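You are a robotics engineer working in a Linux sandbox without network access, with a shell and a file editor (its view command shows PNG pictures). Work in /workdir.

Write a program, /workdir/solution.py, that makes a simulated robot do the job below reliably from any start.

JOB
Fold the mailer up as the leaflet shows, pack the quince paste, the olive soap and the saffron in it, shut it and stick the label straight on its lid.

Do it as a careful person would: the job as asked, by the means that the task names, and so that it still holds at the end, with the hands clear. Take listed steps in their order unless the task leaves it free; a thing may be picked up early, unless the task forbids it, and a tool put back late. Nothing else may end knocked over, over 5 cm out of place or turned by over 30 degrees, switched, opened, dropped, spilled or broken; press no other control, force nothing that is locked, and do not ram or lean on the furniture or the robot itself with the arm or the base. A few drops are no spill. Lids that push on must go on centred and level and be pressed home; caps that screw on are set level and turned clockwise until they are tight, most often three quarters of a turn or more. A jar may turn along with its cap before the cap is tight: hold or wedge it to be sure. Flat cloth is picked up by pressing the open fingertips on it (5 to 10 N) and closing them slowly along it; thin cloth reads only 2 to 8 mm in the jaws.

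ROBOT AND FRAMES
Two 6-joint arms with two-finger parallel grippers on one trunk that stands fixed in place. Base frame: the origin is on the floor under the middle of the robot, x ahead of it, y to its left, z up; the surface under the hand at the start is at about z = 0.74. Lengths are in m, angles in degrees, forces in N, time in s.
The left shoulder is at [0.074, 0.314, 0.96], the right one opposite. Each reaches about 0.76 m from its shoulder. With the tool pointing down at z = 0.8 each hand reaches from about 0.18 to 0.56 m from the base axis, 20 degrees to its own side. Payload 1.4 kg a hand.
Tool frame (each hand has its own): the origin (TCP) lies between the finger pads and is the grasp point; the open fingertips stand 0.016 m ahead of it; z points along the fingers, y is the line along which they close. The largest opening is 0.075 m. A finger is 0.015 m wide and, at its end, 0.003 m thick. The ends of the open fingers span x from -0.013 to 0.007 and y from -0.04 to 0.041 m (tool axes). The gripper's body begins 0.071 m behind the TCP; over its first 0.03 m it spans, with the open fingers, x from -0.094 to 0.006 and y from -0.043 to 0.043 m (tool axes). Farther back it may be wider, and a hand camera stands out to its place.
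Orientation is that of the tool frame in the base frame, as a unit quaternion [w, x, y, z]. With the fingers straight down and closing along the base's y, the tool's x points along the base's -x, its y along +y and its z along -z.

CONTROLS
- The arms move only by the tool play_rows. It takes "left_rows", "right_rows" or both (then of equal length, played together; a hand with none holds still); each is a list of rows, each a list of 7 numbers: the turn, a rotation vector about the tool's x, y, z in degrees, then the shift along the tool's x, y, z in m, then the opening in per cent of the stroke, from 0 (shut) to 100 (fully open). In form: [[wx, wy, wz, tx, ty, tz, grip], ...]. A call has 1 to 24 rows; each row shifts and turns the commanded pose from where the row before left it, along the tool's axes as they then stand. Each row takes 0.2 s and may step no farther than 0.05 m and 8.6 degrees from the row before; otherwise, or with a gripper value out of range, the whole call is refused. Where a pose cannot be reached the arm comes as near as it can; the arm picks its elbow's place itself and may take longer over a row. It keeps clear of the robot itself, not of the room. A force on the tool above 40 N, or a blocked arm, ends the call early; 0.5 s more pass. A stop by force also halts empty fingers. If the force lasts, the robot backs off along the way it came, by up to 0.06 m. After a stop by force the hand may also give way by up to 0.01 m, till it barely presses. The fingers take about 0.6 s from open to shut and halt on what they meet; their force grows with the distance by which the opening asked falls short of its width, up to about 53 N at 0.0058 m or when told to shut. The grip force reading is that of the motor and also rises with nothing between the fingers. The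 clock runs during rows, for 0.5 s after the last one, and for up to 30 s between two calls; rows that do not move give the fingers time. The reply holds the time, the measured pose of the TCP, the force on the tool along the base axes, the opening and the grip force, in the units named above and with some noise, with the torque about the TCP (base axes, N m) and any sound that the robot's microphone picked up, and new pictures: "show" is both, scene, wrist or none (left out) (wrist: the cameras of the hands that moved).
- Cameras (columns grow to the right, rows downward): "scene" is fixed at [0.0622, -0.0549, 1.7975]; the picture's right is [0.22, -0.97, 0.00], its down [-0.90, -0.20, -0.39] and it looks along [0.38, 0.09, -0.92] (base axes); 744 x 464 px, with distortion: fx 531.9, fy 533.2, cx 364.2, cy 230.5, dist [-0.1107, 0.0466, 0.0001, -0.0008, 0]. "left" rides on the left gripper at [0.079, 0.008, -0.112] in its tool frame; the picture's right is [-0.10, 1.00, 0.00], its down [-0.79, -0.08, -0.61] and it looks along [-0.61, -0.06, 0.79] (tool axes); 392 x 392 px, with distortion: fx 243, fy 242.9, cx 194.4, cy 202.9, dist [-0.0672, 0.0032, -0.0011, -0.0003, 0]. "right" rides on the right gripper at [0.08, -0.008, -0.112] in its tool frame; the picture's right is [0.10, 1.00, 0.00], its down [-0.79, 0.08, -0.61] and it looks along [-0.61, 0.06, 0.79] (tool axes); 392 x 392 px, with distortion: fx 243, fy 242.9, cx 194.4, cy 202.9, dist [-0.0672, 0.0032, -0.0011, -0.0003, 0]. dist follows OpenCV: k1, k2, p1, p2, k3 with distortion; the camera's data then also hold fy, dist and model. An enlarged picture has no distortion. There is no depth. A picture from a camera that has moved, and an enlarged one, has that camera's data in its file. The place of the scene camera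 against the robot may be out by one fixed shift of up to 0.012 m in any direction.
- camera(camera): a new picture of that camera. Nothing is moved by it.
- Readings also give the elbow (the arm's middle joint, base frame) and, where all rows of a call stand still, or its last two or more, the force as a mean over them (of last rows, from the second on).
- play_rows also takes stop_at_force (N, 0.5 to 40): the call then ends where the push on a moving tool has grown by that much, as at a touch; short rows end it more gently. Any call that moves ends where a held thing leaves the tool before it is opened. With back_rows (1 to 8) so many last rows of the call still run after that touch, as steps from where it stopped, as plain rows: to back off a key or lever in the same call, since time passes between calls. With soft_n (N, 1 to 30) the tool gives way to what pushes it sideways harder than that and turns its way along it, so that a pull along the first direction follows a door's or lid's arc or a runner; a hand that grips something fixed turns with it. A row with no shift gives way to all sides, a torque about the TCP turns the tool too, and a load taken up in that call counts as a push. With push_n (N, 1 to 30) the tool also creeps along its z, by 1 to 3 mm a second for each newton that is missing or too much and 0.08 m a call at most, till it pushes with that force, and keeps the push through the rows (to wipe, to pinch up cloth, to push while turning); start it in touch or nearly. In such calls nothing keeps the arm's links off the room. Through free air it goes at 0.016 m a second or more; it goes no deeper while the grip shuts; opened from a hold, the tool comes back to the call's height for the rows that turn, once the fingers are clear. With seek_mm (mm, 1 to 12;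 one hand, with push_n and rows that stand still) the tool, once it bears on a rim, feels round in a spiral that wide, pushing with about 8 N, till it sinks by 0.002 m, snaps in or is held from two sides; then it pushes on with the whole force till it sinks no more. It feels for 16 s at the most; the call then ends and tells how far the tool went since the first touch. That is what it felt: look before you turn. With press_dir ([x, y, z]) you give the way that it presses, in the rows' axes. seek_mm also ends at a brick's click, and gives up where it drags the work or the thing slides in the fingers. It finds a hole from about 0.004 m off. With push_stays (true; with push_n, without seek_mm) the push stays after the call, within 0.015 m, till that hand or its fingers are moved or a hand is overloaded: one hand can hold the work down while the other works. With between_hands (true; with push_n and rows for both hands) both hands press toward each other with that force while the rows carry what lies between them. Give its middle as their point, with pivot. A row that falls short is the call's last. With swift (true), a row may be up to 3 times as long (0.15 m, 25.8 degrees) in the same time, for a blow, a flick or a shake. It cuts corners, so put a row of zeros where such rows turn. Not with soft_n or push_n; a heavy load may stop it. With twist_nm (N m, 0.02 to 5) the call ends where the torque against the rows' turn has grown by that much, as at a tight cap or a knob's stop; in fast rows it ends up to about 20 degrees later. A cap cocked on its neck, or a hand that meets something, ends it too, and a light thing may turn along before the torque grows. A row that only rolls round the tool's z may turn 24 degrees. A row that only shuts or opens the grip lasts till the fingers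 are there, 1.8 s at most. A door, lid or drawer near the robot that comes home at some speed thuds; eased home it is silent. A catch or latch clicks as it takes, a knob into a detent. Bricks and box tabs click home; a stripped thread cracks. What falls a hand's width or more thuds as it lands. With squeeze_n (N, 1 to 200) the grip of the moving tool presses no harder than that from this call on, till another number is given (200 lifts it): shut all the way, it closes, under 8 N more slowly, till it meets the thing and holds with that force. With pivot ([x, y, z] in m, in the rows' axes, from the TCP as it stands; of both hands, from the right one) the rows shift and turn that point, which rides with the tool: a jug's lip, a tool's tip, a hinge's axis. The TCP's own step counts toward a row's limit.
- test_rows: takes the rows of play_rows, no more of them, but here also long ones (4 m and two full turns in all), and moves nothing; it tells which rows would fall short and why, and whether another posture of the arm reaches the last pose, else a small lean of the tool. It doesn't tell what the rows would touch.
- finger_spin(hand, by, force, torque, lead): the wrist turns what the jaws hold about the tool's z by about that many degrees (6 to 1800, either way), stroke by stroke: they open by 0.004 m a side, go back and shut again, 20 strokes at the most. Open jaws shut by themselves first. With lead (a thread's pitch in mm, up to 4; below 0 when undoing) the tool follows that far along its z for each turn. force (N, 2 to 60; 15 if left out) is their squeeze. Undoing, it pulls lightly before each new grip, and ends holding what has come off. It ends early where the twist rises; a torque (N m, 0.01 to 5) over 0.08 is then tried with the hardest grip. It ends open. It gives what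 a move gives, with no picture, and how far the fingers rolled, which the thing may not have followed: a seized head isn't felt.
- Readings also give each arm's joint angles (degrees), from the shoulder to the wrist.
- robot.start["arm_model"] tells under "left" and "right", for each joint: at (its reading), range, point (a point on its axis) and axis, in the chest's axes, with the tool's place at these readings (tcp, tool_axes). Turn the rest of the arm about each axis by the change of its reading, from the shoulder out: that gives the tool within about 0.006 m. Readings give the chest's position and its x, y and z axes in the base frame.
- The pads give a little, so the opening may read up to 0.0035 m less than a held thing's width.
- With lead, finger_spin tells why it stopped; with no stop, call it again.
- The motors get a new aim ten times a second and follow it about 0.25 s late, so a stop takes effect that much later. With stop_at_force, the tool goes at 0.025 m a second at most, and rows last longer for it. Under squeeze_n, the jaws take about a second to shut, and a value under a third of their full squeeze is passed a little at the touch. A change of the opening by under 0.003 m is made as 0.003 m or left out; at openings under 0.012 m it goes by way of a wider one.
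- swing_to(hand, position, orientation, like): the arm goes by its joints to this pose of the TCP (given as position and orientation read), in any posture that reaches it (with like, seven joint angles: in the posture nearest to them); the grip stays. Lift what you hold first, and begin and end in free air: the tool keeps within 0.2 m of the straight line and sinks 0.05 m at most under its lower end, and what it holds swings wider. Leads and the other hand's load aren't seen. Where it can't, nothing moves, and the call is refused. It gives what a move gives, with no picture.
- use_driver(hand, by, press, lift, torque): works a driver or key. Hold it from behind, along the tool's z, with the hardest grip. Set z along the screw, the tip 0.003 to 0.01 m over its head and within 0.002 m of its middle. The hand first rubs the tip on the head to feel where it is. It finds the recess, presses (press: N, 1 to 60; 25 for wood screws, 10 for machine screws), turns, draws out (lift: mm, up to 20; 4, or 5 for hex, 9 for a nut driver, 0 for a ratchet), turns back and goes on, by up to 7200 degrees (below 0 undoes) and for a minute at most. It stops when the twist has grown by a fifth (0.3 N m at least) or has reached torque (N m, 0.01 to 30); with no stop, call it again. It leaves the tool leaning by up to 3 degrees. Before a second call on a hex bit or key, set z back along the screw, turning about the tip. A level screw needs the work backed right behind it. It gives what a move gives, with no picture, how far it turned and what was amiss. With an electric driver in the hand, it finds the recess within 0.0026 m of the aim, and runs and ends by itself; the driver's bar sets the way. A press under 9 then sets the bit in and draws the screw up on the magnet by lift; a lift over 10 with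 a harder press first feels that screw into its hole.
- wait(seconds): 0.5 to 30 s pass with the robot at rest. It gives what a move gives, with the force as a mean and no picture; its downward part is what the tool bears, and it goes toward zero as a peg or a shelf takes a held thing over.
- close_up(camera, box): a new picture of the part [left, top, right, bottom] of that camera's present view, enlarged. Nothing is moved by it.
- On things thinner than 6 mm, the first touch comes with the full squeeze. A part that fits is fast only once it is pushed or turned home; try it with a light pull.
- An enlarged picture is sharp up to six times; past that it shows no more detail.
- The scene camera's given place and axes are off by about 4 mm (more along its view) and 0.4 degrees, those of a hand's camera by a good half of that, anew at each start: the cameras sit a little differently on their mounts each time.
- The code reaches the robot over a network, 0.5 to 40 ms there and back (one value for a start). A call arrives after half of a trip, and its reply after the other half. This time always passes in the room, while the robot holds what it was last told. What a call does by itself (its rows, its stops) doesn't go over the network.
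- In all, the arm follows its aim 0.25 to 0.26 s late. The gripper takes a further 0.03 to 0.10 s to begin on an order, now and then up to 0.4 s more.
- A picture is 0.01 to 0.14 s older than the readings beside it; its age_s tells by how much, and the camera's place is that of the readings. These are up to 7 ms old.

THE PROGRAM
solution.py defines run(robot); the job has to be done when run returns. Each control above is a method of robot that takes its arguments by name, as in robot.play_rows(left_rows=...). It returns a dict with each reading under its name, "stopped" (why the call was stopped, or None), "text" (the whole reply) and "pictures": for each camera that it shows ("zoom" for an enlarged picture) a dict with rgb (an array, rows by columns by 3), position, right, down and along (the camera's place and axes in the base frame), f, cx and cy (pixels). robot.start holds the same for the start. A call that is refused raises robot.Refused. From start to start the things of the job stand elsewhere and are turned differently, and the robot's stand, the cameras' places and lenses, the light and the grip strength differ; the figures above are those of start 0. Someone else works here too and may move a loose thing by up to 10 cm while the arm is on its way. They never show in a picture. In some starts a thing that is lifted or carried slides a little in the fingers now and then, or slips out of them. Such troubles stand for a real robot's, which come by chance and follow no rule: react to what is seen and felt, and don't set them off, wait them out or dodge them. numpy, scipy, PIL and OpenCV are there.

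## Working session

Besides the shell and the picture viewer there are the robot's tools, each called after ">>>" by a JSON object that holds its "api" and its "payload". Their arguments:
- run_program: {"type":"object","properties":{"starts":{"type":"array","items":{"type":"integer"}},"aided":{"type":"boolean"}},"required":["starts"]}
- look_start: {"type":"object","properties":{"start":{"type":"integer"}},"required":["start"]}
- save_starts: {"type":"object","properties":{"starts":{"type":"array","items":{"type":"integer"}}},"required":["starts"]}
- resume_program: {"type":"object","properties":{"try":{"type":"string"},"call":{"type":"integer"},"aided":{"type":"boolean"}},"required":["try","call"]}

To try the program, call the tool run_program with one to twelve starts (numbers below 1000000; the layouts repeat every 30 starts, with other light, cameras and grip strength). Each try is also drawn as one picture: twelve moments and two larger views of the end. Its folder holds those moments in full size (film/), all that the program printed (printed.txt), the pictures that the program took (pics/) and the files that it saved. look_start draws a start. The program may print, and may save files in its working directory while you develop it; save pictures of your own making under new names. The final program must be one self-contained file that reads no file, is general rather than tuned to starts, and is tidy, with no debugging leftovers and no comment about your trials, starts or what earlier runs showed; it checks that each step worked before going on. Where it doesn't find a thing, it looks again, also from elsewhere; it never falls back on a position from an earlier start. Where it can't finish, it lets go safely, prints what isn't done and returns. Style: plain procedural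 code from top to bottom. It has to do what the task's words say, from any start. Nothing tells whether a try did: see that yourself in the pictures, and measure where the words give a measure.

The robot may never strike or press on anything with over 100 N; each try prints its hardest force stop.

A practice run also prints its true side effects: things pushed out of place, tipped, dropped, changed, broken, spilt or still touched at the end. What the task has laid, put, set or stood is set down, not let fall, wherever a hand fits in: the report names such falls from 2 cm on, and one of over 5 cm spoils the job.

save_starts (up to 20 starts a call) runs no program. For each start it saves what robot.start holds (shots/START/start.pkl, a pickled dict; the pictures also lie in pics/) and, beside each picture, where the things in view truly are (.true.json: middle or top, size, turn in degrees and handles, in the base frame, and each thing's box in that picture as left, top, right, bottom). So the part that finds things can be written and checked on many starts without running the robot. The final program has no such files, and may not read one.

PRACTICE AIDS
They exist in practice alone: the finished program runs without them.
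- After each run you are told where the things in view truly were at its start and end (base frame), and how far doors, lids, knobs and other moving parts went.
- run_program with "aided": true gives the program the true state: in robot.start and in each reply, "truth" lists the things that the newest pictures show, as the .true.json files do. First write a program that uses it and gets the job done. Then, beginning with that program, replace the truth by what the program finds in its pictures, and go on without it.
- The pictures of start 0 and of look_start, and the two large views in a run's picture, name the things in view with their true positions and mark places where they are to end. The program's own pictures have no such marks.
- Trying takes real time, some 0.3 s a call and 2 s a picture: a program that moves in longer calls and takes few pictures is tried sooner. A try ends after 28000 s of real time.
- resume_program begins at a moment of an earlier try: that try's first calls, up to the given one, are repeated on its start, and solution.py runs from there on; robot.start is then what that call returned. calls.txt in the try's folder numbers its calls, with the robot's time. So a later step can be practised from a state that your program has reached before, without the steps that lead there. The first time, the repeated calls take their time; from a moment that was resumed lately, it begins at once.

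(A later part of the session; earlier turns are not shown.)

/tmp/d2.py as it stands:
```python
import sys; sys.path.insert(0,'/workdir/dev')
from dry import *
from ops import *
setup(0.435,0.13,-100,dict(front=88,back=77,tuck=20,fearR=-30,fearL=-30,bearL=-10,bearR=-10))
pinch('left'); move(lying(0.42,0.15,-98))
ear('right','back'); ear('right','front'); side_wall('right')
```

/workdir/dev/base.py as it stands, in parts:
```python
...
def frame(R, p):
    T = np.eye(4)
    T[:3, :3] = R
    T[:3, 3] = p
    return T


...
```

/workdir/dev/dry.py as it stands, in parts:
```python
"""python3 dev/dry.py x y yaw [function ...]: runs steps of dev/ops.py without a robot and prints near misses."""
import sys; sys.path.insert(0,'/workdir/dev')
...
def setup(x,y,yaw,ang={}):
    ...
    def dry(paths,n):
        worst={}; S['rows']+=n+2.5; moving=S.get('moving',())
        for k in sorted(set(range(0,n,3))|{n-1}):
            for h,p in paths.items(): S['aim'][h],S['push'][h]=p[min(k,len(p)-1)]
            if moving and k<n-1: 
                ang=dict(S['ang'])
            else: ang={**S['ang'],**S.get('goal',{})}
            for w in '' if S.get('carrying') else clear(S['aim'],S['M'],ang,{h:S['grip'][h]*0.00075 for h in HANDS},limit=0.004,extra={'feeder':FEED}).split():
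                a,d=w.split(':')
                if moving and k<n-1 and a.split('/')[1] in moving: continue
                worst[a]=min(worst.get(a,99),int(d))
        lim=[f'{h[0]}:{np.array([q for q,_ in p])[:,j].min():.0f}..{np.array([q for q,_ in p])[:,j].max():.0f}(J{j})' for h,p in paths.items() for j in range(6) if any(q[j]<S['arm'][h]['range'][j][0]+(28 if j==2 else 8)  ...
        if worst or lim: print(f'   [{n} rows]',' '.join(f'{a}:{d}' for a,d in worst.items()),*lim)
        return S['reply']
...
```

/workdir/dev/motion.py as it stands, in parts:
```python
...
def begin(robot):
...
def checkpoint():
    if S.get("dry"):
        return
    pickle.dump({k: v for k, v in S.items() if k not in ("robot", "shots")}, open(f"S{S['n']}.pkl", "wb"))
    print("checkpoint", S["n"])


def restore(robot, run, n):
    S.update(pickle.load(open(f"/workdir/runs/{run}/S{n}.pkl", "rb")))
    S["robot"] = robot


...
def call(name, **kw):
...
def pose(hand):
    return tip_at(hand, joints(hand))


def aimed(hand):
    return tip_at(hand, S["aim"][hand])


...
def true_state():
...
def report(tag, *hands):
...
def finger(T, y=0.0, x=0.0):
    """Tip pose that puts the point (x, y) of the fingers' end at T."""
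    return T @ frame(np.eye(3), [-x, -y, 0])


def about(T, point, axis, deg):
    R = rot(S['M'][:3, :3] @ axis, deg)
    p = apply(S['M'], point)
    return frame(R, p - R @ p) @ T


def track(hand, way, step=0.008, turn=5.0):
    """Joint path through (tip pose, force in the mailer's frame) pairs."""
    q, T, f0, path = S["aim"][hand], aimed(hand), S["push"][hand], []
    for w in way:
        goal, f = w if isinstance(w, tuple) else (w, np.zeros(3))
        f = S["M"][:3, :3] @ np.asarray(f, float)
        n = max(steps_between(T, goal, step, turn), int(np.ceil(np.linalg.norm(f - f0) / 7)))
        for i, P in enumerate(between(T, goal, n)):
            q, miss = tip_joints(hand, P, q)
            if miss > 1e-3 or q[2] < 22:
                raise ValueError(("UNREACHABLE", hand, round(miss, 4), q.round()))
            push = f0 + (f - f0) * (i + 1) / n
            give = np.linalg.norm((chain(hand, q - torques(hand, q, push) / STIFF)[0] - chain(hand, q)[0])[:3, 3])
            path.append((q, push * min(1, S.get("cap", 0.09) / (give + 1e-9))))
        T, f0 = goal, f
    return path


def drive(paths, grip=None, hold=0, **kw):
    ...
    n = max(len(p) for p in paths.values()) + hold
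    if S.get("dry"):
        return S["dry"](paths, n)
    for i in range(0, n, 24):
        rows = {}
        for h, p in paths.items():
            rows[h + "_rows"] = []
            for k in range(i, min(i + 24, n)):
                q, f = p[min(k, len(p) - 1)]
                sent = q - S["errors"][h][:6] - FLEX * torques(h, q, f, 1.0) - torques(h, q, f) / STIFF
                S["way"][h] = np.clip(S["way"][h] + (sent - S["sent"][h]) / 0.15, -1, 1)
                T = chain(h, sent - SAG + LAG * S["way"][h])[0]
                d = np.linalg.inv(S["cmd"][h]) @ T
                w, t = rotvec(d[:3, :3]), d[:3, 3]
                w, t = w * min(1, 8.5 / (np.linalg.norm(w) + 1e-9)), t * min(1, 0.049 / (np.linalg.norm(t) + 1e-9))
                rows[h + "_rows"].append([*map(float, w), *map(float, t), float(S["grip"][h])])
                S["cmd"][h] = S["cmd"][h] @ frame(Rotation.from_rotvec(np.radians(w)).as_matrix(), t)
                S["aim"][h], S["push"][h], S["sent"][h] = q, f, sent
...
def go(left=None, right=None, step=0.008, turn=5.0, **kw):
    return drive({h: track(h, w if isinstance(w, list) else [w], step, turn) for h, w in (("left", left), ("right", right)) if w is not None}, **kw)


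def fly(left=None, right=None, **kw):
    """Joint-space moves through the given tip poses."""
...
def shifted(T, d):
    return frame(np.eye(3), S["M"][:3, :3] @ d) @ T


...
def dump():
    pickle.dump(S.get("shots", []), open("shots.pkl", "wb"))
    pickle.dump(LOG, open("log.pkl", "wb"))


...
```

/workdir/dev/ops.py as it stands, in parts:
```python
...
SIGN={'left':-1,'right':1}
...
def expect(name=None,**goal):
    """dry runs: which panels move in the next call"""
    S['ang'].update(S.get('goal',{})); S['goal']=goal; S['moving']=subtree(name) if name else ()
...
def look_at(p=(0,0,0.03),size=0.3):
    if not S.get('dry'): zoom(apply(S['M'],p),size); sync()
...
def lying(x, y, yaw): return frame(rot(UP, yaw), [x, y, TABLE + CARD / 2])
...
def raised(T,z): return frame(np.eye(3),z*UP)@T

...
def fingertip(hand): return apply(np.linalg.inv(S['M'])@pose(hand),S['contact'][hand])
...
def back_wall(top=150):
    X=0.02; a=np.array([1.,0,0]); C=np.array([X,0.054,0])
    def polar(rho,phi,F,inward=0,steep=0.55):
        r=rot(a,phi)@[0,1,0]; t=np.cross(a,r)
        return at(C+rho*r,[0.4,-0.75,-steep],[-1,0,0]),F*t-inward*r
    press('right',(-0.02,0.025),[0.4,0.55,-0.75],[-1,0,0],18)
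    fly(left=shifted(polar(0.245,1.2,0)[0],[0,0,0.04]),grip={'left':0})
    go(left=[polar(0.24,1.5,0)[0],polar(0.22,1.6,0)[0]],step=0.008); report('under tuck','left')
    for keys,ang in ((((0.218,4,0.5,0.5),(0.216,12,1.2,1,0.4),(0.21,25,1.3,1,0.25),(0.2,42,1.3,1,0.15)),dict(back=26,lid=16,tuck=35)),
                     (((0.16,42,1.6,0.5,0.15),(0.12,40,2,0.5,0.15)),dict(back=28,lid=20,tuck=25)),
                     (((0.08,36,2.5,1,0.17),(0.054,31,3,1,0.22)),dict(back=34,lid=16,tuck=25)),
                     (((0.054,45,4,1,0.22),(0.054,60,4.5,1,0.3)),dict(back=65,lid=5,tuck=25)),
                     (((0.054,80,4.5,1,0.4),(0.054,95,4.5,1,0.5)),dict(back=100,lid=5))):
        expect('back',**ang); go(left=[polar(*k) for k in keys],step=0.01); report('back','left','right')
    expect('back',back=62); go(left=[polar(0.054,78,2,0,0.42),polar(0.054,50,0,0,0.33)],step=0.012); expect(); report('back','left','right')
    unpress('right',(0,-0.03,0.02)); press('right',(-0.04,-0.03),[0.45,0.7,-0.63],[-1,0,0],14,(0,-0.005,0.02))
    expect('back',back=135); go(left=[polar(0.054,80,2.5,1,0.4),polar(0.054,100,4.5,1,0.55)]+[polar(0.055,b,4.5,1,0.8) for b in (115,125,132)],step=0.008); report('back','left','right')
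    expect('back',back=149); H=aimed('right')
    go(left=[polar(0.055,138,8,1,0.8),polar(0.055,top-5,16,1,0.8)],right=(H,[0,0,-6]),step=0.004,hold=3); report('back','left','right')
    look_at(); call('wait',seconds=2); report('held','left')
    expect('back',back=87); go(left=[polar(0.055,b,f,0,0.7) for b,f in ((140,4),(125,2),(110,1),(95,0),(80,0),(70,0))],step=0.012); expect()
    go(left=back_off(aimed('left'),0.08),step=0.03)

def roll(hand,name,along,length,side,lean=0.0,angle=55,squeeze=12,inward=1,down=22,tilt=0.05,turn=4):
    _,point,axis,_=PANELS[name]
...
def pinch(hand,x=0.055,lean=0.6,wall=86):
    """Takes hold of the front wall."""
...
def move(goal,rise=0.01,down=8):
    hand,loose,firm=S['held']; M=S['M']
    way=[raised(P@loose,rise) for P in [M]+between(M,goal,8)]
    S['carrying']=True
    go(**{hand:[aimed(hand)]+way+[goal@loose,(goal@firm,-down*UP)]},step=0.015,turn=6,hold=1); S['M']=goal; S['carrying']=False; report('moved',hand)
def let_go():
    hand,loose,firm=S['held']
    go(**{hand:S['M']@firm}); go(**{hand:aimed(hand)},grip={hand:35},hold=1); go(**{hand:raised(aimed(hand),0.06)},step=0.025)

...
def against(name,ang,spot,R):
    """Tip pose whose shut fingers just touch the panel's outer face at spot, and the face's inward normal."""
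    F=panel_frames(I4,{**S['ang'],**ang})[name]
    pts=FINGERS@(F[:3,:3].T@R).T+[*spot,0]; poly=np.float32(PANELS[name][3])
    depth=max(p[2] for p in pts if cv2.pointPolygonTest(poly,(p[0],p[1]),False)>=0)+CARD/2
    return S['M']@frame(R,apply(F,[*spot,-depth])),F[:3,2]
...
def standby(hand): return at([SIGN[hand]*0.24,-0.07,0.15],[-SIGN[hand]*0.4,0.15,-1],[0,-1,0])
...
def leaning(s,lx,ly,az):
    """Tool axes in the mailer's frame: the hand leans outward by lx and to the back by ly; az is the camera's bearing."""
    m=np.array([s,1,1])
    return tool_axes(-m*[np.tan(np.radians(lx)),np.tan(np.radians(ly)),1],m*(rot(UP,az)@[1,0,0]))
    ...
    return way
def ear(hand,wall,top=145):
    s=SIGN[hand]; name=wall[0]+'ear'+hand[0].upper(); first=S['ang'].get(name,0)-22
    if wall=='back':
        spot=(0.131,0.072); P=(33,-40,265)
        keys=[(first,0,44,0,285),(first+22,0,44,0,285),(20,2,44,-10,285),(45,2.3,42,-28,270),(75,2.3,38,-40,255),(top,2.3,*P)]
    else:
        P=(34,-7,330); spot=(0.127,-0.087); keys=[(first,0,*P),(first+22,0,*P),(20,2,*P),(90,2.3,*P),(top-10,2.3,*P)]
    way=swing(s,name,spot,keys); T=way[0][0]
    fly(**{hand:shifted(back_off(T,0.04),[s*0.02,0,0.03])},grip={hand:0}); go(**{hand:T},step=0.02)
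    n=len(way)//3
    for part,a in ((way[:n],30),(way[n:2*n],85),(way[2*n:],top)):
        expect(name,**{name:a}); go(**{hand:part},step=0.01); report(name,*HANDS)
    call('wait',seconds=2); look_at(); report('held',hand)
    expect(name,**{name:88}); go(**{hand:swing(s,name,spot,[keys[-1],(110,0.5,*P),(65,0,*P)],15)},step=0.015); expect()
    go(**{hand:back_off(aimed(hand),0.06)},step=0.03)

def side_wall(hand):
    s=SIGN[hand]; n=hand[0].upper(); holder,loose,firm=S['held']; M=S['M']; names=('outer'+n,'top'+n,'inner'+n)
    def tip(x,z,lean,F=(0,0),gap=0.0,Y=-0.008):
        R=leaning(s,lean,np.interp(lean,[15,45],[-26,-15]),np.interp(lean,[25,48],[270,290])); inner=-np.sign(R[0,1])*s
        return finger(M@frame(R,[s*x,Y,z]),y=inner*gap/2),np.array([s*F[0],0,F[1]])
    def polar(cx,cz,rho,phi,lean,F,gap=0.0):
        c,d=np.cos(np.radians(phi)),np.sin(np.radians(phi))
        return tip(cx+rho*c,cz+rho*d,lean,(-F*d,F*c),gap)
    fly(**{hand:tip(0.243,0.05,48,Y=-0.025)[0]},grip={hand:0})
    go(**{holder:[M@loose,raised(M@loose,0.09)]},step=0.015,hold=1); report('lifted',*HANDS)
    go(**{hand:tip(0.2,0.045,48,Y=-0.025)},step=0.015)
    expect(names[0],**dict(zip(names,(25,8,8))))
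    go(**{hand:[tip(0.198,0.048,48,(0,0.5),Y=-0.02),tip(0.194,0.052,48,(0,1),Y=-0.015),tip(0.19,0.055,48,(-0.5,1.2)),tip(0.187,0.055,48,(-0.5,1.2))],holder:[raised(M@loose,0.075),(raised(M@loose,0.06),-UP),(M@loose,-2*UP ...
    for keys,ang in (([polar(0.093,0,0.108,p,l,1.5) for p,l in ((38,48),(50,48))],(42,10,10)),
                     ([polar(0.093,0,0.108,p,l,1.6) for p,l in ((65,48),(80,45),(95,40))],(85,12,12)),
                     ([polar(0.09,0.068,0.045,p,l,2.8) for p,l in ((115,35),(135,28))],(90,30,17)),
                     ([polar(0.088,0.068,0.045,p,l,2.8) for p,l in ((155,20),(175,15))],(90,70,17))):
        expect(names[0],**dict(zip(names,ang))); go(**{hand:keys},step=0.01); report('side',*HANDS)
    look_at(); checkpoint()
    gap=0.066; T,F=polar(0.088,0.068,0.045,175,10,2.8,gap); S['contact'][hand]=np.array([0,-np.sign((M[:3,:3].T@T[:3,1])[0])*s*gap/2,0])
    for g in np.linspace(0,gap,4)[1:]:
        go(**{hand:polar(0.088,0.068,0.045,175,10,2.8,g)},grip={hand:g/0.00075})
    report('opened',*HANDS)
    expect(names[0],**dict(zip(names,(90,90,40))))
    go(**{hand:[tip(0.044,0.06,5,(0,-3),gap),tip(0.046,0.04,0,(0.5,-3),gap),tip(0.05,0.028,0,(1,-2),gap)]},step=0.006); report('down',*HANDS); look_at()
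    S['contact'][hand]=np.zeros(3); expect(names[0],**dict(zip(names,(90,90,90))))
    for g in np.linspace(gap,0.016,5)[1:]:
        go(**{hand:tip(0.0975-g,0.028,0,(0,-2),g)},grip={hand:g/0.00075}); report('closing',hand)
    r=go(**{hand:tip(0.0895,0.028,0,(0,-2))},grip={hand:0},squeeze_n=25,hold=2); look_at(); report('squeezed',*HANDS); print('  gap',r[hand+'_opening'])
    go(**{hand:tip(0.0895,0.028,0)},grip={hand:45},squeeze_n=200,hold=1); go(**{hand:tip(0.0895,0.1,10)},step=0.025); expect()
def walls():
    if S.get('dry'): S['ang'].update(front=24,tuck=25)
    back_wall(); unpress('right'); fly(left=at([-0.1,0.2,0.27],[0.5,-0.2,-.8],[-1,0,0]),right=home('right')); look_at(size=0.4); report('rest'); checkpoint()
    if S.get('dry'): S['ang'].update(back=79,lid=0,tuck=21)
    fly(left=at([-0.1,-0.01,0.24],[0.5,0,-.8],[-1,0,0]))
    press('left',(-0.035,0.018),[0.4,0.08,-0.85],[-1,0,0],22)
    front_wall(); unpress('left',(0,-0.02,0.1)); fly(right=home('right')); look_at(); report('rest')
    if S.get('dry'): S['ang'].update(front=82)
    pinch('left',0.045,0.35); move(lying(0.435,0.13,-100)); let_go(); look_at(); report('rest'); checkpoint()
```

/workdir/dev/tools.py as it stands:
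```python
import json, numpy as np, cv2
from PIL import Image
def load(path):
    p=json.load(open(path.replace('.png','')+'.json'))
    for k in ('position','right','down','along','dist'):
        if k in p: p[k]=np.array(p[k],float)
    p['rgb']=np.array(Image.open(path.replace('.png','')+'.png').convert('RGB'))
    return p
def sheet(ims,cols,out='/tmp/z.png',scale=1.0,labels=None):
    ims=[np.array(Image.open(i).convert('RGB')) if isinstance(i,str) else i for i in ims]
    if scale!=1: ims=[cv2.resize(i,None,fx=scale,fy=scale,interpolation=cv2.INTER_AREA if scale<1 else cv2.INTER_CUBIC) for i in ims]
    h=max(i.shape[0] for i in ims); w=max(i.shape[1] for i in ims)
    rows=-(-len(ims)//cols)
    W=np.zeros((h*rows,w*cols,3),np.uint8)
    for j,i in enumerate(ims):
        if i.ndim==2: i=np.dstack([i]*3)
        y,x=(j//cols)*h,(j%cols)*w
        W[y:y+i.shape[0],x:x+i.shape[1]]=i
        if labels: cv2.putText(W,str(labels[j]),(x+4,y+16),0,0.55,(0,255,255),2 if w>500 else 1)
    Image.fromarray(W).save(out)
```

View /tmp/z.png

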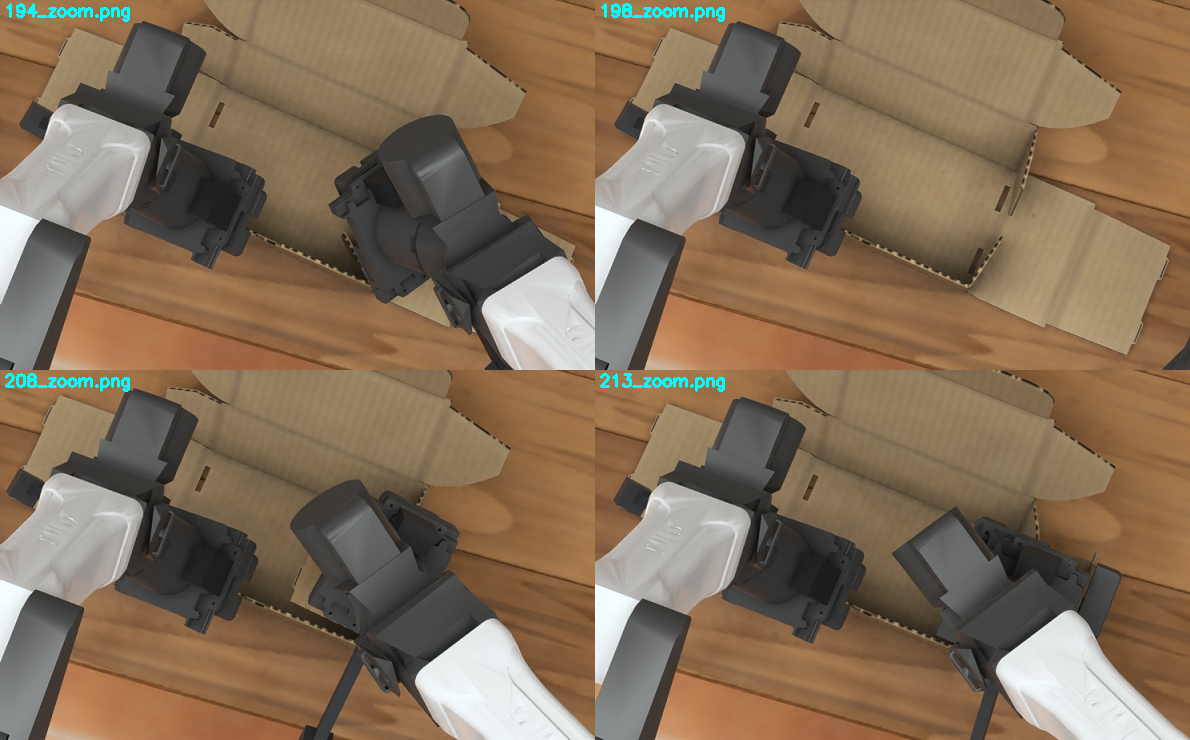

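```bash
cd /workdir
python3 - <<'E'
s=open('dev/motion.py').read()
s=s.replace('''    q, T, f0, path = S["aim"][hand], aimed(hand), S["push"][hand], []
    for w in way:
        goal, f = w if isinstance(w, tuple) else (w, np.zeros(3))
''','''    q, T, f0, g0, path = S["aim"][hand], aimed(hand), S["push"][hand], S["grip"][hand], []
    for w in way:
        goal, f, *gap = w if isinstance(w, tuple) else (w, np.zeros(3))
        g = gap[0] / 0.00075 if gap else g0
''')
s=s.replace('''(give + 1e-9))))
        T, f0 = goal, f''','''(give + 1e-9)), *([g0 + (g - g0) * (i + 1) / n] if gap else [])))
        T, f0, g0 = goal, f, g''')
s=s.replace('''q, f = p[min(k, len(p) - 1)]
''','''q, f, *g = p[min(k, len(p) - 1)]
                S["grip"][h] = g[0] if g else S["grip"][h]
''')
open('dev/motion.py','w').write(s)
s=open('dev/dry.py').read()
s=s.replace("for h,p in paths.items(): S['aim'][h],S['push'][h]=p[min(k,len(p)-1)]","""for h,p in paths.items():
                S['aim'][h],S['push'][h],*g=p[min(k,len(p)-1)]
                if g: S['grip'][h]=g[0]""").replace("for q,_ in p","for q,*_ in p")
open('dev/dry.py','w').write(s)
s=open('dev/ops.py').read()
a=s.index("def side_wall("); b=s.index("def walls(")
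new='''def follow():
    """Takes the mailer's place from the hand that holds it."""
    if S.get('dry'): return
    hand,loose,firm=S['held']; T=pose(hand); R=T[:3,:3]@firm[:3,:3].T; yaw=np.degrees(np.arctan2(R[1,0],R[0,0]))
    S['M']=lying(*(T[:3,3]-rot(UP,yaw)@firm[:3,3])[:2],yaw)
    m,_=true_state()
    if m: print('  follow err',(np.linalg.inv(S['gauge']@lying(*m['centre'][:2],m['yaw']))@S['M'])[:2,3]*1000,round(yaw-m['yaw'],1))
def side_wall(hand):
    s=SIGN[hand]; n=hand[0].upper(); holder,loose,firm=S['held']; M=S['M']; names=('outer'+n,'top'+n,'inner'+n)
    def tip(x,z,lean,F=(0,0),gap=0.0,Y=-0.008):
        R=leaning(s,lean,np.interp(lean,[15,45],[-26,-15]),np.interp(lean,[40,48],[270,290])); inner=-np.sign(R[0,1])*s
        return finger(S['M']@frame(R,[s*x,Y,z]),y=inner*gap/2),np.array([s*F[0],0,F[1]]),gap
    def polar(cx,cz,rho,phi,lean,F,gap=0.0,back=0.0):
        c,d=np.cos(np.radians(phi)),np.sin(np.radians(phi))
        return tip(cx+rho*c,cz+rho*d,lean,(-F*d-back,F*c),gap)
    def rolled(phi,lean,back=4):
        rho=0.047; gap=(0.097-0.088-rho*np.cos(np.radians(phi)))/np.cos(np.radians(lean))
        return polar(0.088,0.067,rho,phi,lean,3,gap,back)
    fly(**{hand:tip(0.243,0.045,48,Y=-0.025)[0]},grip={hand:0})
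    go(**{holder:[M@loose,raised(M@loose,0.1)]},step=0.015,hold=1); report('lifted',*HANDS)
    go(**{hand:tip(0.205,0.045,48,Y=-0.025)},step=0.015)
    expect(names[0],**dict(zip(names,(25,8,8)))); X=np.array([s,0,0])
    go(**{hand:[tip(0.203,0.048,48,(0,0.5),Y=-0.02),tip(0.198,0.052,48,(0,1),Y=-0.015),tip(0.192,0.055,48,(-0.5,1.2)),tip(0.187,0.055,48,(-0.5,1.2))],holder:[raised(M@loose,0.08),(raised(M@loose,0.06),X-UP),(M@loose,X-2*UP),(M@firm,X-10*UP)]}); report('under',*HANDS)
    follow(); H=S['M']@firm
    expect(names[0],**dict(zip(names,(85,10,10))))
    go(**{hand:[polar(0.093,0,0.108,p,l,1.6) for p,l in ((38,48),(50,48),(65,48),(80,46),(92,44))],holder:(H,1.5*X-10*UP)},step=0.01); report('side',*HANDS)
    expect(names[0],**dict(zip(names,(90,30,17))))
    go(**{hand:[polar(0.09,0.067,0.045,p,44,2.5,g) for p,g in ((105,0.02),(110,0.04),(120,0.058))]+[rolled(135,44,2)],holder:(H,4*X-12*UP)},step=0.006); report('opened',*HANDS)
    for keys,ang in ((((148,40),(160,35)),(90,55,17)),(((172,30),(185,24)),(90,80,17)),(((198,19),(210,14)),(90,90,30)),(((222,9),(235,5,3)),(90,90,55))):
        expect(names[0],**dict(zip(names,ang))); go(**{hand:[rolled(*k) for k in keys]},step=0.005); report('rolling',*HANDS)
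    look_at(); checkpoint()
    expect(names[0],**dict(zip(names,(90,90,90))))
    go(**{hand:[rolled(245,3,3),rolled(255,0,3)],holder:(H,-12*UP)},step=0.004); report('rolling',*HANDS)
    r=go(**{hand:tip(0.0895,0.024,0,(0,-2))[:2]},grip={hand:0},squeeze_n=25,hold=2); look_at(); report('squeezed',*HANDS); print('  gap',r[hand+'_opening'],r['text'][:200] if 'click' in r['text'] else '')
    go(**{hand:tip(0.0895,0.024,0)[0]},grip={hand:60},squeeze_n=200,hold=1); report('open',hand); go(**{hand:tip(0.0895,0.1,10)[0]},step=0.025); expect()
'''
s=s[:a]+new+s[b:]
open('dev/ops.py','w').write(s)
E
sed -i "s/^ear('right','back'); ear('right','front'); side/S['ang'].update(bearR=81,fearR=80,back=66); fly(right=standby('right')); side/" /tmp/d2.py;  python3 /tmp/d2.py 2>&1| tr '\n' ' ' | sed 's/  */ /g' | cut -c1-1600
cat > solution.py <<'E'
import sys,time
sys.path.insert(0,'/workdir/dev')
from ops import *
from vision import *
def run(robot):
    restore(robot,'042_start10',160); np.set_printoptions(precision=1,suppress=True)
    try:
        side_wall('right'); fly(right=standby('right')); look_at(); report('rest'); checkpoint()
    finally: dump()
E
```

```text
 gap 0.0749 -- moved [4 rows] r.body/feeder:8 [10 rows] l.tip-1/front:-3 l.fin-1/front:-3 r.body/feeder:8 -- lifted [3 rows] r.body/feeder:14 [16 rows] l.tip-1/front:-4 r.tip1/innerR:-2 r.tip-1/innerR:-4 -- under -- side -- opened [5 rows] r.tip-1/fearR:-2 -- rolling -- rolling [4 rows] r.tip-1/fearR:-2 -- rolling [4 rows] r.tip-1/fearR:-2 -- rolling [4 rows] r.tip-1/fearR:-3 -- rolling [3 rows] r.tip-1/fearR:-2 r.fin-1/fearR:-4 r.tip1/innerR:-5 r.fin1/topR:-5 r.fin1/innerR:-5 r.tip-1/outerR:-4 r.fin-1/outerR:-5 r.fin-1/topR:-5 -- squeezed gap 0.0749 -- open 
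```

```bash
cd /workdir; cat > dev/exp.py <<'E'
"""python3 dev/exp.py RUN N 'code': writes an experiment into solution.py; its prints go to log.txt."""
import sys,textwrap
run,n,code=sys.argv[1:4]
start=f"restore(robot,'{run}',{n})" if run!='-' else "begin(robot)"
open('/workdir/solution.py','w').write(f'''import sys,traceback
sys.path.insert(0,'/workdir/dev')
from ops import *
from vision import *
def run(robot):
    out=sys.stdout; sys.stdout=open('log.txt','w',buffering=1); np.set_printoptions(precision=1,suppress=True)
    {start}
    try:
{textwrap.indent(code,'        ')}
    except Exception: print(traceback.format_exc()[-700:])
    finally: dump(); sys.stdout=out
''')
E
cat > dev/last.py <<'E'
"""python3 dev/last.py [i j k ...]: prints the last run's log and tiles those of its zoom pictures."""
import sys,glob; sys.path.insert(0,'/workdir/dev')
from tools import *
d=sorted(glob.glob('/workdir/runs/*'))[-1]; print(d); print(open(d+'/log.txt').read())
f=sorted(glob.glob(d+'/pics/*.png')); print(len(f),'pics')
if sys.argv[1:]:
    f=[f[int(i)] for i in sys.argv[1:] if -len(f)<=int(i)<len(f)]; sheet(f,2,labels=[x[-12:] for x in f],scale=0.75)
E
python3 dev/exp.py 042_start10 160 "side_wall('right'); fly(right=standby('right')); look_at(); report('rest'); checkpoint()"
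```

```text
(no output)
```

>>> {"api": "resume_program", "payload": {"try": "042_start10", "call": 160, "aided": true}}

```text
start 10: the program ran to its end; ended at 328 s after 18 calls; force stops 0; side effects: parcel front is still touched; picture: runs/043_start10/film.png
truly, at the start (base frame, m): mailer middle [0.517, 0.128, 0.741], turned 13.0 degrees; quince paste middle [0.433, 0.536, 0.749], turned 103.0 degrees; mailer inside top [0.516, 0.132, 0.743], turned 13.0 degrees; olive soap middle [0.586, 0.528, 0.749], turned -175.0 degrees; saffron middle [0.407, -0.254, 0.748], turned -112.0 degrees; label middle [0.505, -0.18, 0.815], turned -90.0 degrees; mailer left inner wall middle [0.325, 0.085, 0.741], turned to 0.0 degrees (shut 90.0, open 0.0); mailer left wall top middle [0.359, 0.092, 0.741], turned to 0.0 degrees (shut 90.0, open 0.0); mailer left lid wing middle [0.376, 0.272, 0.741], turned to 0.0 degrees (shut 90.0, open 0.0); mailer left front ear middle [0.425, 0.02, 0.741], turned to -0.0 degrees (shut 90.0, open 0.0); mailer left back ear middle [0.387, 0.186, 0.741], turned to 0.0 degrees (shut 90.0, open 0.0); mailer left outer wall middle [0.394, 0.1, 0.741], turned to -0.0 degrees (shut 90.0, open 0.0); mailer lid middle [0.479, 0.295, 0.741], turned to -0.0 degrees (shut 90.0, open 0.0); mailer tuck flap middle [0.462, 0.374, 0.741], turned to -0.0 degrees (shut 90.0, open 0.0); mailer back wall middle [0.498, 0.212, 0.741], turned to -0.0 degrees (shut 90.0, open 0.0); mailer front wall middle [0.536, 0.044, 0.741], turned to 0.0 degrees (shut 90.0, open 0.0)
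truly, at the end (base frame, m): mailer middle [0.409, 0.155, 0.742], turned -98.0 degrees; quince paste middle [0.433, 0.536, 0.749], turned 103.0 degrees; mailer inside top [0.413, 0.154, 0.743], turned -98.0 degrees; olive soap middle [0.586, 0.528, 0.749], turned -175.0 degrees; saffron middle [0.407, -0.254, 0.748], turned -112.0 degrees; label middle [0.505, -0.18, 0.815], turned -90.0 degrees; mailer left front ear middle [0.357, 0.274, 0.772], turned to -30.3 degrees (shut 90.0, open 0.0); mailer front wall middle [0.354, 0.163, 0.774], turned to 85.9 degrees (shut 90.0, open 0.0); mailer left outer wall middle [0.426, 0.28, 0.742], turned to 0.1 degrees (shut 90.0, open 0.0); mailer left wall top middle [0.431, 0.315, 0.742], turned to -0.0 degrees (shut 90.0, open 0.0); mailer left back ear middle [0.495, 0.258, 0.768], turned to -8.7 degrees (shut 90.0, open 0.0); mailer back wall middle [0.477, 0.146, 0.771], turned to 64.5 degrees (shut 90.0, open 0.0); mailer left inner wall middle [0.436, 0.35, 0.742], turned to -0.0 degrees (shut 90.0, open 0.0); mailer right front ear middle [0.365, 0.067, 0.774], turned to 83.0 degrees (shut 90.0, open 0.0); mailer right wall top middle [0.391, 0.021, 0.795], turned to 32.8 degrees (shut 90.0, open 0.0); mailer left lid wing middle [0.527, 0.246, 0.847], turned to 0.1 degrees (shut 90.0, open 0.0)
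truly, parts that move: mailer left inner wall turns from 90 (shut) to 0 (open) degrees: 0 at the start, 0 to 0 on the way, -0 at the end; mailer left wall top turns from 90 (shut) to 0 (open) degrees: 0 at the start, 0 to 0 on the way, -0 at the end; mailer left lid wing turns from 90 (shut) to 0 (open) degrees: 0 at the start, 0 to 0.1 on the way, 0.1 at the end; mailer left front ear turns from 90 (shut) to 0 (open) degrees: -0 at the start, -30.4 to -0 on the way, -30.3 at the end; mailer left back ear turns from 90 (shut) to 0 (open) degrees: 0 at the start, -9.7 to 0 on the way, -8.7 at the end; mailer left outer wall turns from 90 (shut) to 0 (open) degrees: -0 at the start, -0 to 0.1 on the way, 0.1 at the end; mailer lid turns from 90 (shut) to 0 (open) degrees: -0 at the start, -0.3 to -0 on the way, -0.3 at the end; mailer tuck flap turns from 90 (shut) to 0 (open) degrees: -0 at the start, -0 to 19.2 on the way, 19.2 at the end
```

```bash
cd /workdir; python3 dev/last.py 0 -1
```

```text
/workdir/runs/043_start10
162 lifted |l p[-54, -56, 136] e[1, 0, 0] F[0, -1, -3] |r p[243, -27, 45] e[0, -2, 0] F[0, -1, 2] |M [396, 154, 812] -99 t36 bearL:-9 fearL:-30 fearR:79 front:52
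164 under |l p[-57, -54, 35] e[-2, 2, -1] F[-3, 4, 15] |r p[187, -4, 58] e[0, 4, 3] F[3, -2, 2] |M [409, 155, 742] -98 t0 bearL:-9 bearR:81 fearL:-30 fearR:79 front:86 innerR:9 outerR:27 topR:10
  follow err [1.3 0.8] 0.1
165 side |l p[-55, -56, 35] e[0, 0, -1] F[0, -2, 12] |r p[85, -7, 112] e[-4, 1, 4] F[3, -2, -1] |M [409, 155, 742] -98 t0 bearR:89 fearL:-30 fearR:89 front:86 innerR:6 outerR:89 topR:7
166 opened |l p[-55, -57, 35] e[0, 0, -1] F[-5, 2, 15] |r p[71, -7, 82] e[-6, -3, 1] F[6, -3, 3] |M [409, 155, 742] -98 t0 bearR:92 fearL:-30 fearR:91 front:86 innerR:14 outerR:90 topR:38
167 rolling |l p[-55, -57, 35] e[0, -1, -1] F[-5, 2, 16] |r p[66, -7, 72] e[-5, 1, 7] F[9, -3, 3] |M [409, 155, 741] -98 t0 back:64 bearR:94 fearL:-30 fearR:96 front:86 innerR:13 outerR:91 topR:53
168 rolling |l p[-55, -57, 35] e[0, -1, -1] F[-5, 2, 17] |r p[64, -7, 57] e[-5, 1, 6] F[6, -2, 3] |M [409, 155, 742] -98 t0 back:64 bearR:96 fearL:-30 fearR:96 front:86 innerR:27 outerR:91 topR:65
169 rolling |l p[-55, -57, 35] e[0, -1, -1] F[-5, 3, 16] |r p[69, -7, 41] e[-3, 1, 4] F[5, -1, 2] |M [409, 155, 742] -98 t0 back:64 bearR:88 fearL:-30 fearR:89 front:86 innerR:61 outerR:88 topR:63
170 rolling |l p[-55, -57, 35] e[0, -1, -1] F[-5, 3, 15] |r p[75, -6, 34] e[-4, 2, 7] F[6, -3, 4] |M [409, 155, 741] -98 t0 back:64 bearR:91 fearL:-30 fearR:89 front:86 innerR:87 outerR:89 topR:57
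checkpoint 171
172 rolling |l p[-55, -56, 35] e[-1, 0, -1] F[1, 1, 15] |r p[81, -5, 33] e[-5, 3, 11] F[4, -2, 6] |M [409, 155, 741] -98 t0 back:64 bearR:89 fearL:-30 fearR:89 front:86 innerR:108 outerR:89 topR:51
174 squeezed |l p[-55, -56, 35] e[-1, 0, -1] F[1, 1, 16] |r p[83, -3, 33] e[-6, 5, 9] F[0, -1, 4] |M [409, 155, 741] -98 t0 back:64 bearR:89 fearL:-30 fearR:89 front:86 innerR:111 outerR:89 topR:48
  gap 0.0216 
175 open |r p[80, -4, 35] e[-9, 4, 11] F[-1, 0, 0] |M [409, 155, 742] -98 t0 back:64 bearR:89 fearL:-30 fearR:89 front:86 innerR:98 outerR:88 topR:46
178 rest |M [409, 155, 742] -98 t0 back:64 bearL:-9 fearL:-30 fearR:83 front:86 topR:33
checkpoint 178

4 pics
```

```bash
cd /workdir; python3 dev/last.py 1 2 3 0 >/dev/null
```

```text
(no output)
```

View /tmp/z.png

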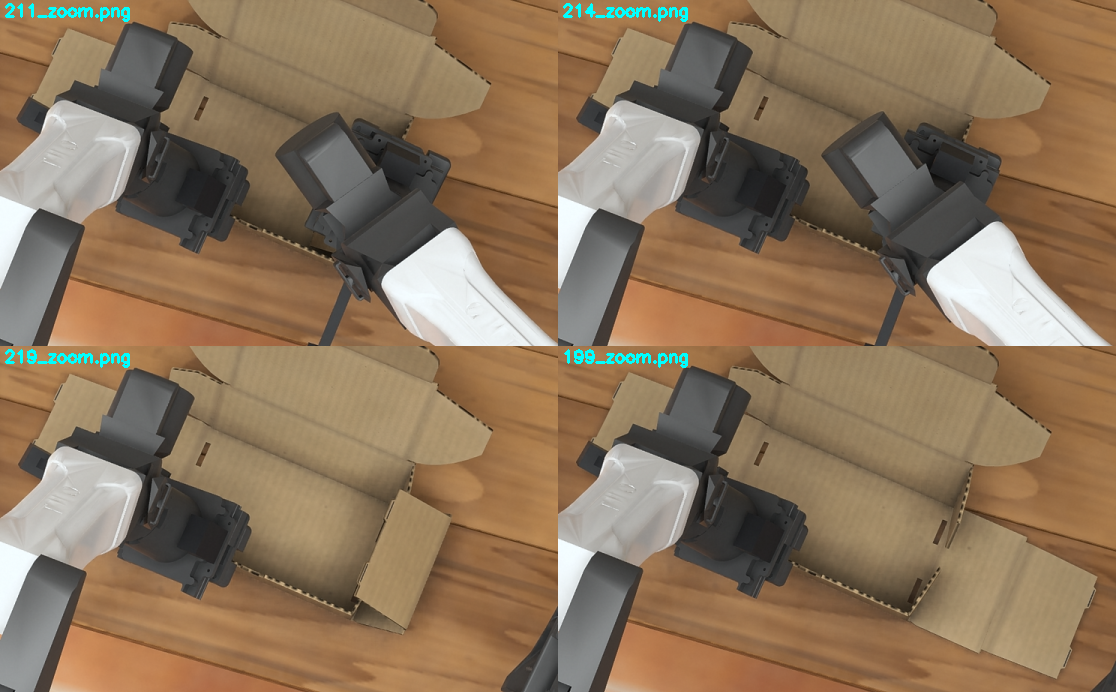

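```bash
cd /workdir
python3 - <<'E'
s=open('dev/ops.py').read()
a=s.index("    expect('back',back=149); H=aimed('right')"); b=s.index("    expect('back',back=87)")
s=s[:a]+'''    expect('back',back=149); H=aimed('right')
    go(left=[polar(0.057,138,8,1,0.8),polar(0.057,147,16,-2,0.9)],right=(H,[0,0,-6]),step=0.004,hold=3); report('back','left','right')
    for F in (20,24,28):
        go(left=polar(0.057,150,F,-3,0.9),hold=5); report('more','left','right')
        if not S.get('dry') and fingertip('left')[2]<0.027: break
    look_at(); call('wait',seconds=4); report('held','left')
'''+s[b:]
a=s.index("    fly(**{hand:tip(0.243"); b=s.index("    follow(); H=")
s=s[:a]+'''    fly(**{hand:tip(0.243,0.04,48)[0]},grip={hand:0})
    tilt=lambda b: (about(M@firm,[-s*0.093,0,0],[0,-s,0],b),-6*UP)
    go(**{holder:[tilt(b) for b in (0,5,10,16)]},step=0.015,hold=1); report('lifted',*HANDS)
    go(**{hand:tip(0.195,0.04,48)},step=0.015)
    expect(names[0],**dict(zip(names,(25,8,8)))); X=np.array([s,0,0])
    go(**{hand:[tip(0.194,0.046,48,(0,0.5)),tip(0.192,0.05,48,(0,1)),tip(0.19,0.053,48,(-0.5,1.2)),tip(0.187,0.055,48,(-0.5,1.2))],holder:[tilt(11),tilt(7),tilt(3),(M@firm,X-10*UP)]},step=0.003); report('under',*HANDS)
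'''+s[b:]
s=s.replace("def follow():",'''def upright(hand):
    """Draws the lid forward by its wing, which stands the back wall up."""
    s=SIGN[hand]; name='wing'+hand[0].upper(); R=leaning(s,55,-15,290)
    way=[against(name,{'back':b,'lid':0},(s*0.127,0.178),R)[0] for b in (58,70,80,90,100)]
    fly(**{hand:shifted(way[0],[s*0.035,0,0.02])},grip={hand:0}); expect('back',back=92); go(**{hand:way},step=0.015,hold=1); report('upright',hand)
    expect('back',back=86); go(**{hand:[way[2],shifted(way[2],[s*0.035,0,0.02])]},step=0.012); expect(); report('left it',hand)
def follow():''')
s=s.replace("def ear(hand,wall,top=145):","def ear(hand,wall,top=155):").replace("first=S['ang'].get(name,0)-22","first=S['ang'].get(name,0)-18").replace("first+22","first+18").replace("(top-10,2.3,*P)","(top-5,2.3,*P)")
s=s.replace("pinch('left',0.045,0.35); move(lying(0.435,0.13,-100)); let_go(); look_at(); report('rest'); checkpoint()","pinch('left',0.045,0.35); move(lying(0.42,0.15,-98)); let_go(); look_at(); report('rest'); pinch('left'); move(S['M'],0); checkpoint()")
open('dev/ops.py','w').write(s)
E
cat > /tmp/d2.py <<'E'
import sys; sys.path.insert(0,'/workdir/dev')
from dry import *
from ops import *
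setup(0.42,0.15,-98,dict(front=88,back=86,tuck=20,fearR=-30,fearL=-30,bearL=-28,bearR=-28))
pinch('left'); move(lying(0.42,0.15,-98))
ear('right','back'); S['ang']['back']=70; ear('right','front'); upright('right'); side_wall('right')
E
python3 /tmp/d2.py 2>&1| tr '\n' ' ' | sed 's/  */ /g' | cut -c1-1600
```

```text
 gap 0.0749 -- moved [10 rows] r.body/feeder:8 -- bearR [10 rows] r.body/feeder:14 -- bearR [10 rows] r.body/wingR:1 -- bearR -- held [9 rows] r.body/wingR:1 [10 rows] r.cam/plate:17 -- fearR -- fearR -- fearR -- held [12 rows] r.tip1/wingR:-4 r.tip-1/wingR:-3 -- upright -- left it [5 rows] r.body/feeder:0 [8 rows] r.body/feeder:0 l.tip-1/front:-2 -- lifted [4 rows] l.tip-1/front:-2 r.body/feeder:7 [9 rows] l.tip-1/front:-2 r.tip1/innerR:-2 r.tip-1/innerR:-4 -- under -- side -- opened -- rolling -- rolling -- rolling -- rolling -- rolling [3 rows] r.tip-1/fearR:-3 r.fin-1/fearR:-3 r.tip1/innerR:-5 r.fin1/topR:-5 r.fin1/innerR:-5 r.tip-1/outerR:-4 r.fin-1/outerR:-5 r.fin-1/topR:-5 -- squeezed gap 0.0749 -- open 
```

```bash
cd /workdir; sed -i 's/fly(\*\*{hand:tip(0.243,0.04,48)\[0\]}/fly(**{hand:tip(0.24,0.046,48,Y=-0.022)[0]}/; s/go(\*\*{hand:tip(0.195,0.04,48)},step=0.015)/go(**{hand:tip(0.198,0.042,48,Y=-0.015)},step=0.015)/' dev/ops.py; python3 dev/exp.py 039_start10 78 "roll('left','front',-0.045,0.0643,[-1,0,0]); fly(left=home('left')); look_at()
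walls(); look_at()
ear('right','back'); ear('right','front'); checkpoint(); upright('right'); look_at(); report('rest'); checkpoint()
side_wall('right'); fly(right=standby('right')); look_at(); report('rest'); checkpoint()"
```

```text
(no output)
```

>>> {"api": "resume_program", "payload": {"try": "039_start10", "call": 78, "aided": true}}

```text
start 10: the program ran to its end; ended at 337 s after 103 calls; force stops 0; side effects: parcel front is still touched; picture: runs/044_start10/film.png
truly, at the start (base frame, m): mailer middle [0.517, 0.128, 0.741], turned 13.0 degrees; quince paste middle [0.433, 0.536, 0.749], turned 103.0 degrees; mailer inside top [0.516, 0.132, 0.743], turned 13.0 degrees; olive soap middle [0.586, 0.528, 0.749], turned -175.0 degrees; saffron middle [0.407, -0.254, 0.748], turned -112.0 degrees; label middle [0.505, -0.18, 0.815], turned -90.0 degrees; mailer left inner wall middle [0.325, 0.085, 0.741], turned to 0.0 degrees (shut 90.0, open 0.0); mailer left wall top middle [0.359, 0.092, 0.741], turned to 0.0 degrees (shut 90.0, open 0.0); mailer left lid wing middle [0.376, 0.272, 0.741], turned to 0.0 degrees (shut 90.0, open 0.0); mailer left front ear middle [0.425, 0.02, 0.741], turned to -0.0 degrees (shut 90.0, open 0.0); mailer left back ear middle [0.387, 0.186, 0.741], turned to 0.0 degrees (shut 90.0, open 0.0); mailer left outer wall middle [0.394, 0.1, 0.741], turned to -0.0 degrees (shut 90.0, open 0.0); mailer lid middle [0.479, 0.295, 0.741], turned to -0.0 degrees (shut 90.0, open 0.0); mailer tuck flap middle [0.462, 0.374, 0.741], turned to -0.0 degrees (shut 90.0, open 0.0); mailer back wall middle [0.498, 0.212, 0.741], turned to -0.0 degrees (shut 90.0, open 0.0); mailer front wall middle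 [0.536, 0.044, 0.741], turned to 0.0 degrees (shut 90.0, open 0.0)
truly, at the end (base frame, m): mailer middle [0.409, 0.153, 0.742], turned -97.0 degrees; quince paste middle [0.433, 0.536, 0.749], turned 103.0 degrees; mailer inside top [0.413, 0.152, 0.743], turned -97.0 degrees; olive soap middle [0.586, 0.528, 0.749], turned -175.0 degrees; saffron middle [0.407, -0.254, 0.748], turned -112.0 degrees; label middle [0.505, -0.18, 0.815], turned -90.0 degrees; mailer left front ear middle [0.354, 0.27, 0.772], turned to -34.2 degrees (shut 90.0, open 0.0); mailer front wall middle [0.353, 0.16, 0.774], turned to 85.9 degrees (shut 90.0, open 0.0); mailer left outer wall middle [0.425, 0.278, 0.742], turned to 0.7 degrees (shut 90.0, open 0.0); mailer left wall top middle [0.43, 0.313, 0.742], turned to 1.2 degrees (shut 90.0, open 0.0); mailer back wall middle [0.462, 0.146, 0.774], turned to 91.0 degrees (shut 90.0, open 0.0); mailer left back ear middle [0.491, 0.251, 0.773], turned to -39.8 degrees (shut 90.0, open 0.0); mailer left lid wing middle [0.485, 0.25, 0.858], turned to 0.1 degrees (shut 90.0, open 0.0); mailer lid middle [0.472, 0.145, 0.858], turned to -11.9 degrees (shut 90.0, open 0.0); mailer right front ear middle [0.366, 0.067, 0.774], turned to 87.7 degrees (shut 90.0, open 0.0); mailer left inner wall middle [0.434, 0.348, 0.744], turned to 1.3 degrees (shut 90.0, open 0.0)
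truly, parts that move: mailer left inner wall turns from 90 (shut) to 0 (open) degrees: 0 at the start, 0 to 1.3 on the way, 1.3 at the end; mailer left wall top turns from 90 (shut) to 0 (open) degrees: 0 at the start, 0 to 2.4 on the way, 1.2 at the end; mailer left lid wing turns from 90 (shut) to 0 (open) degrees: 0 at the start, 0 to 0.1 on the way, 0.1 at the end; mailer left front ear turns from 90 (shut) to 0 (open) degrees: -0 at the start, -69.7 to -0 on the way, -34.2 at the end; mailer left back ear turns from 90 (shut) to 0 (open) degrees: 0 at the start, -73.7 to 0.1 on the way, -39.8 at the end; mailer left outer wall turns from 90 (shut) to 0 (open) degrees: -0 at the start, -0 to 9.3 on the way, 0.7 at the end; mailer lid turns from 90 (shut) to 0 (open) degrees: -0 at the start, -32.1 to 13.4 on the way, -11.9 at the end; mailer tuck flap turns from 90 (shut) to 0 (open) degrees: -0 at the start, -0 to 33.9 on the way, 19.2 at the end
```

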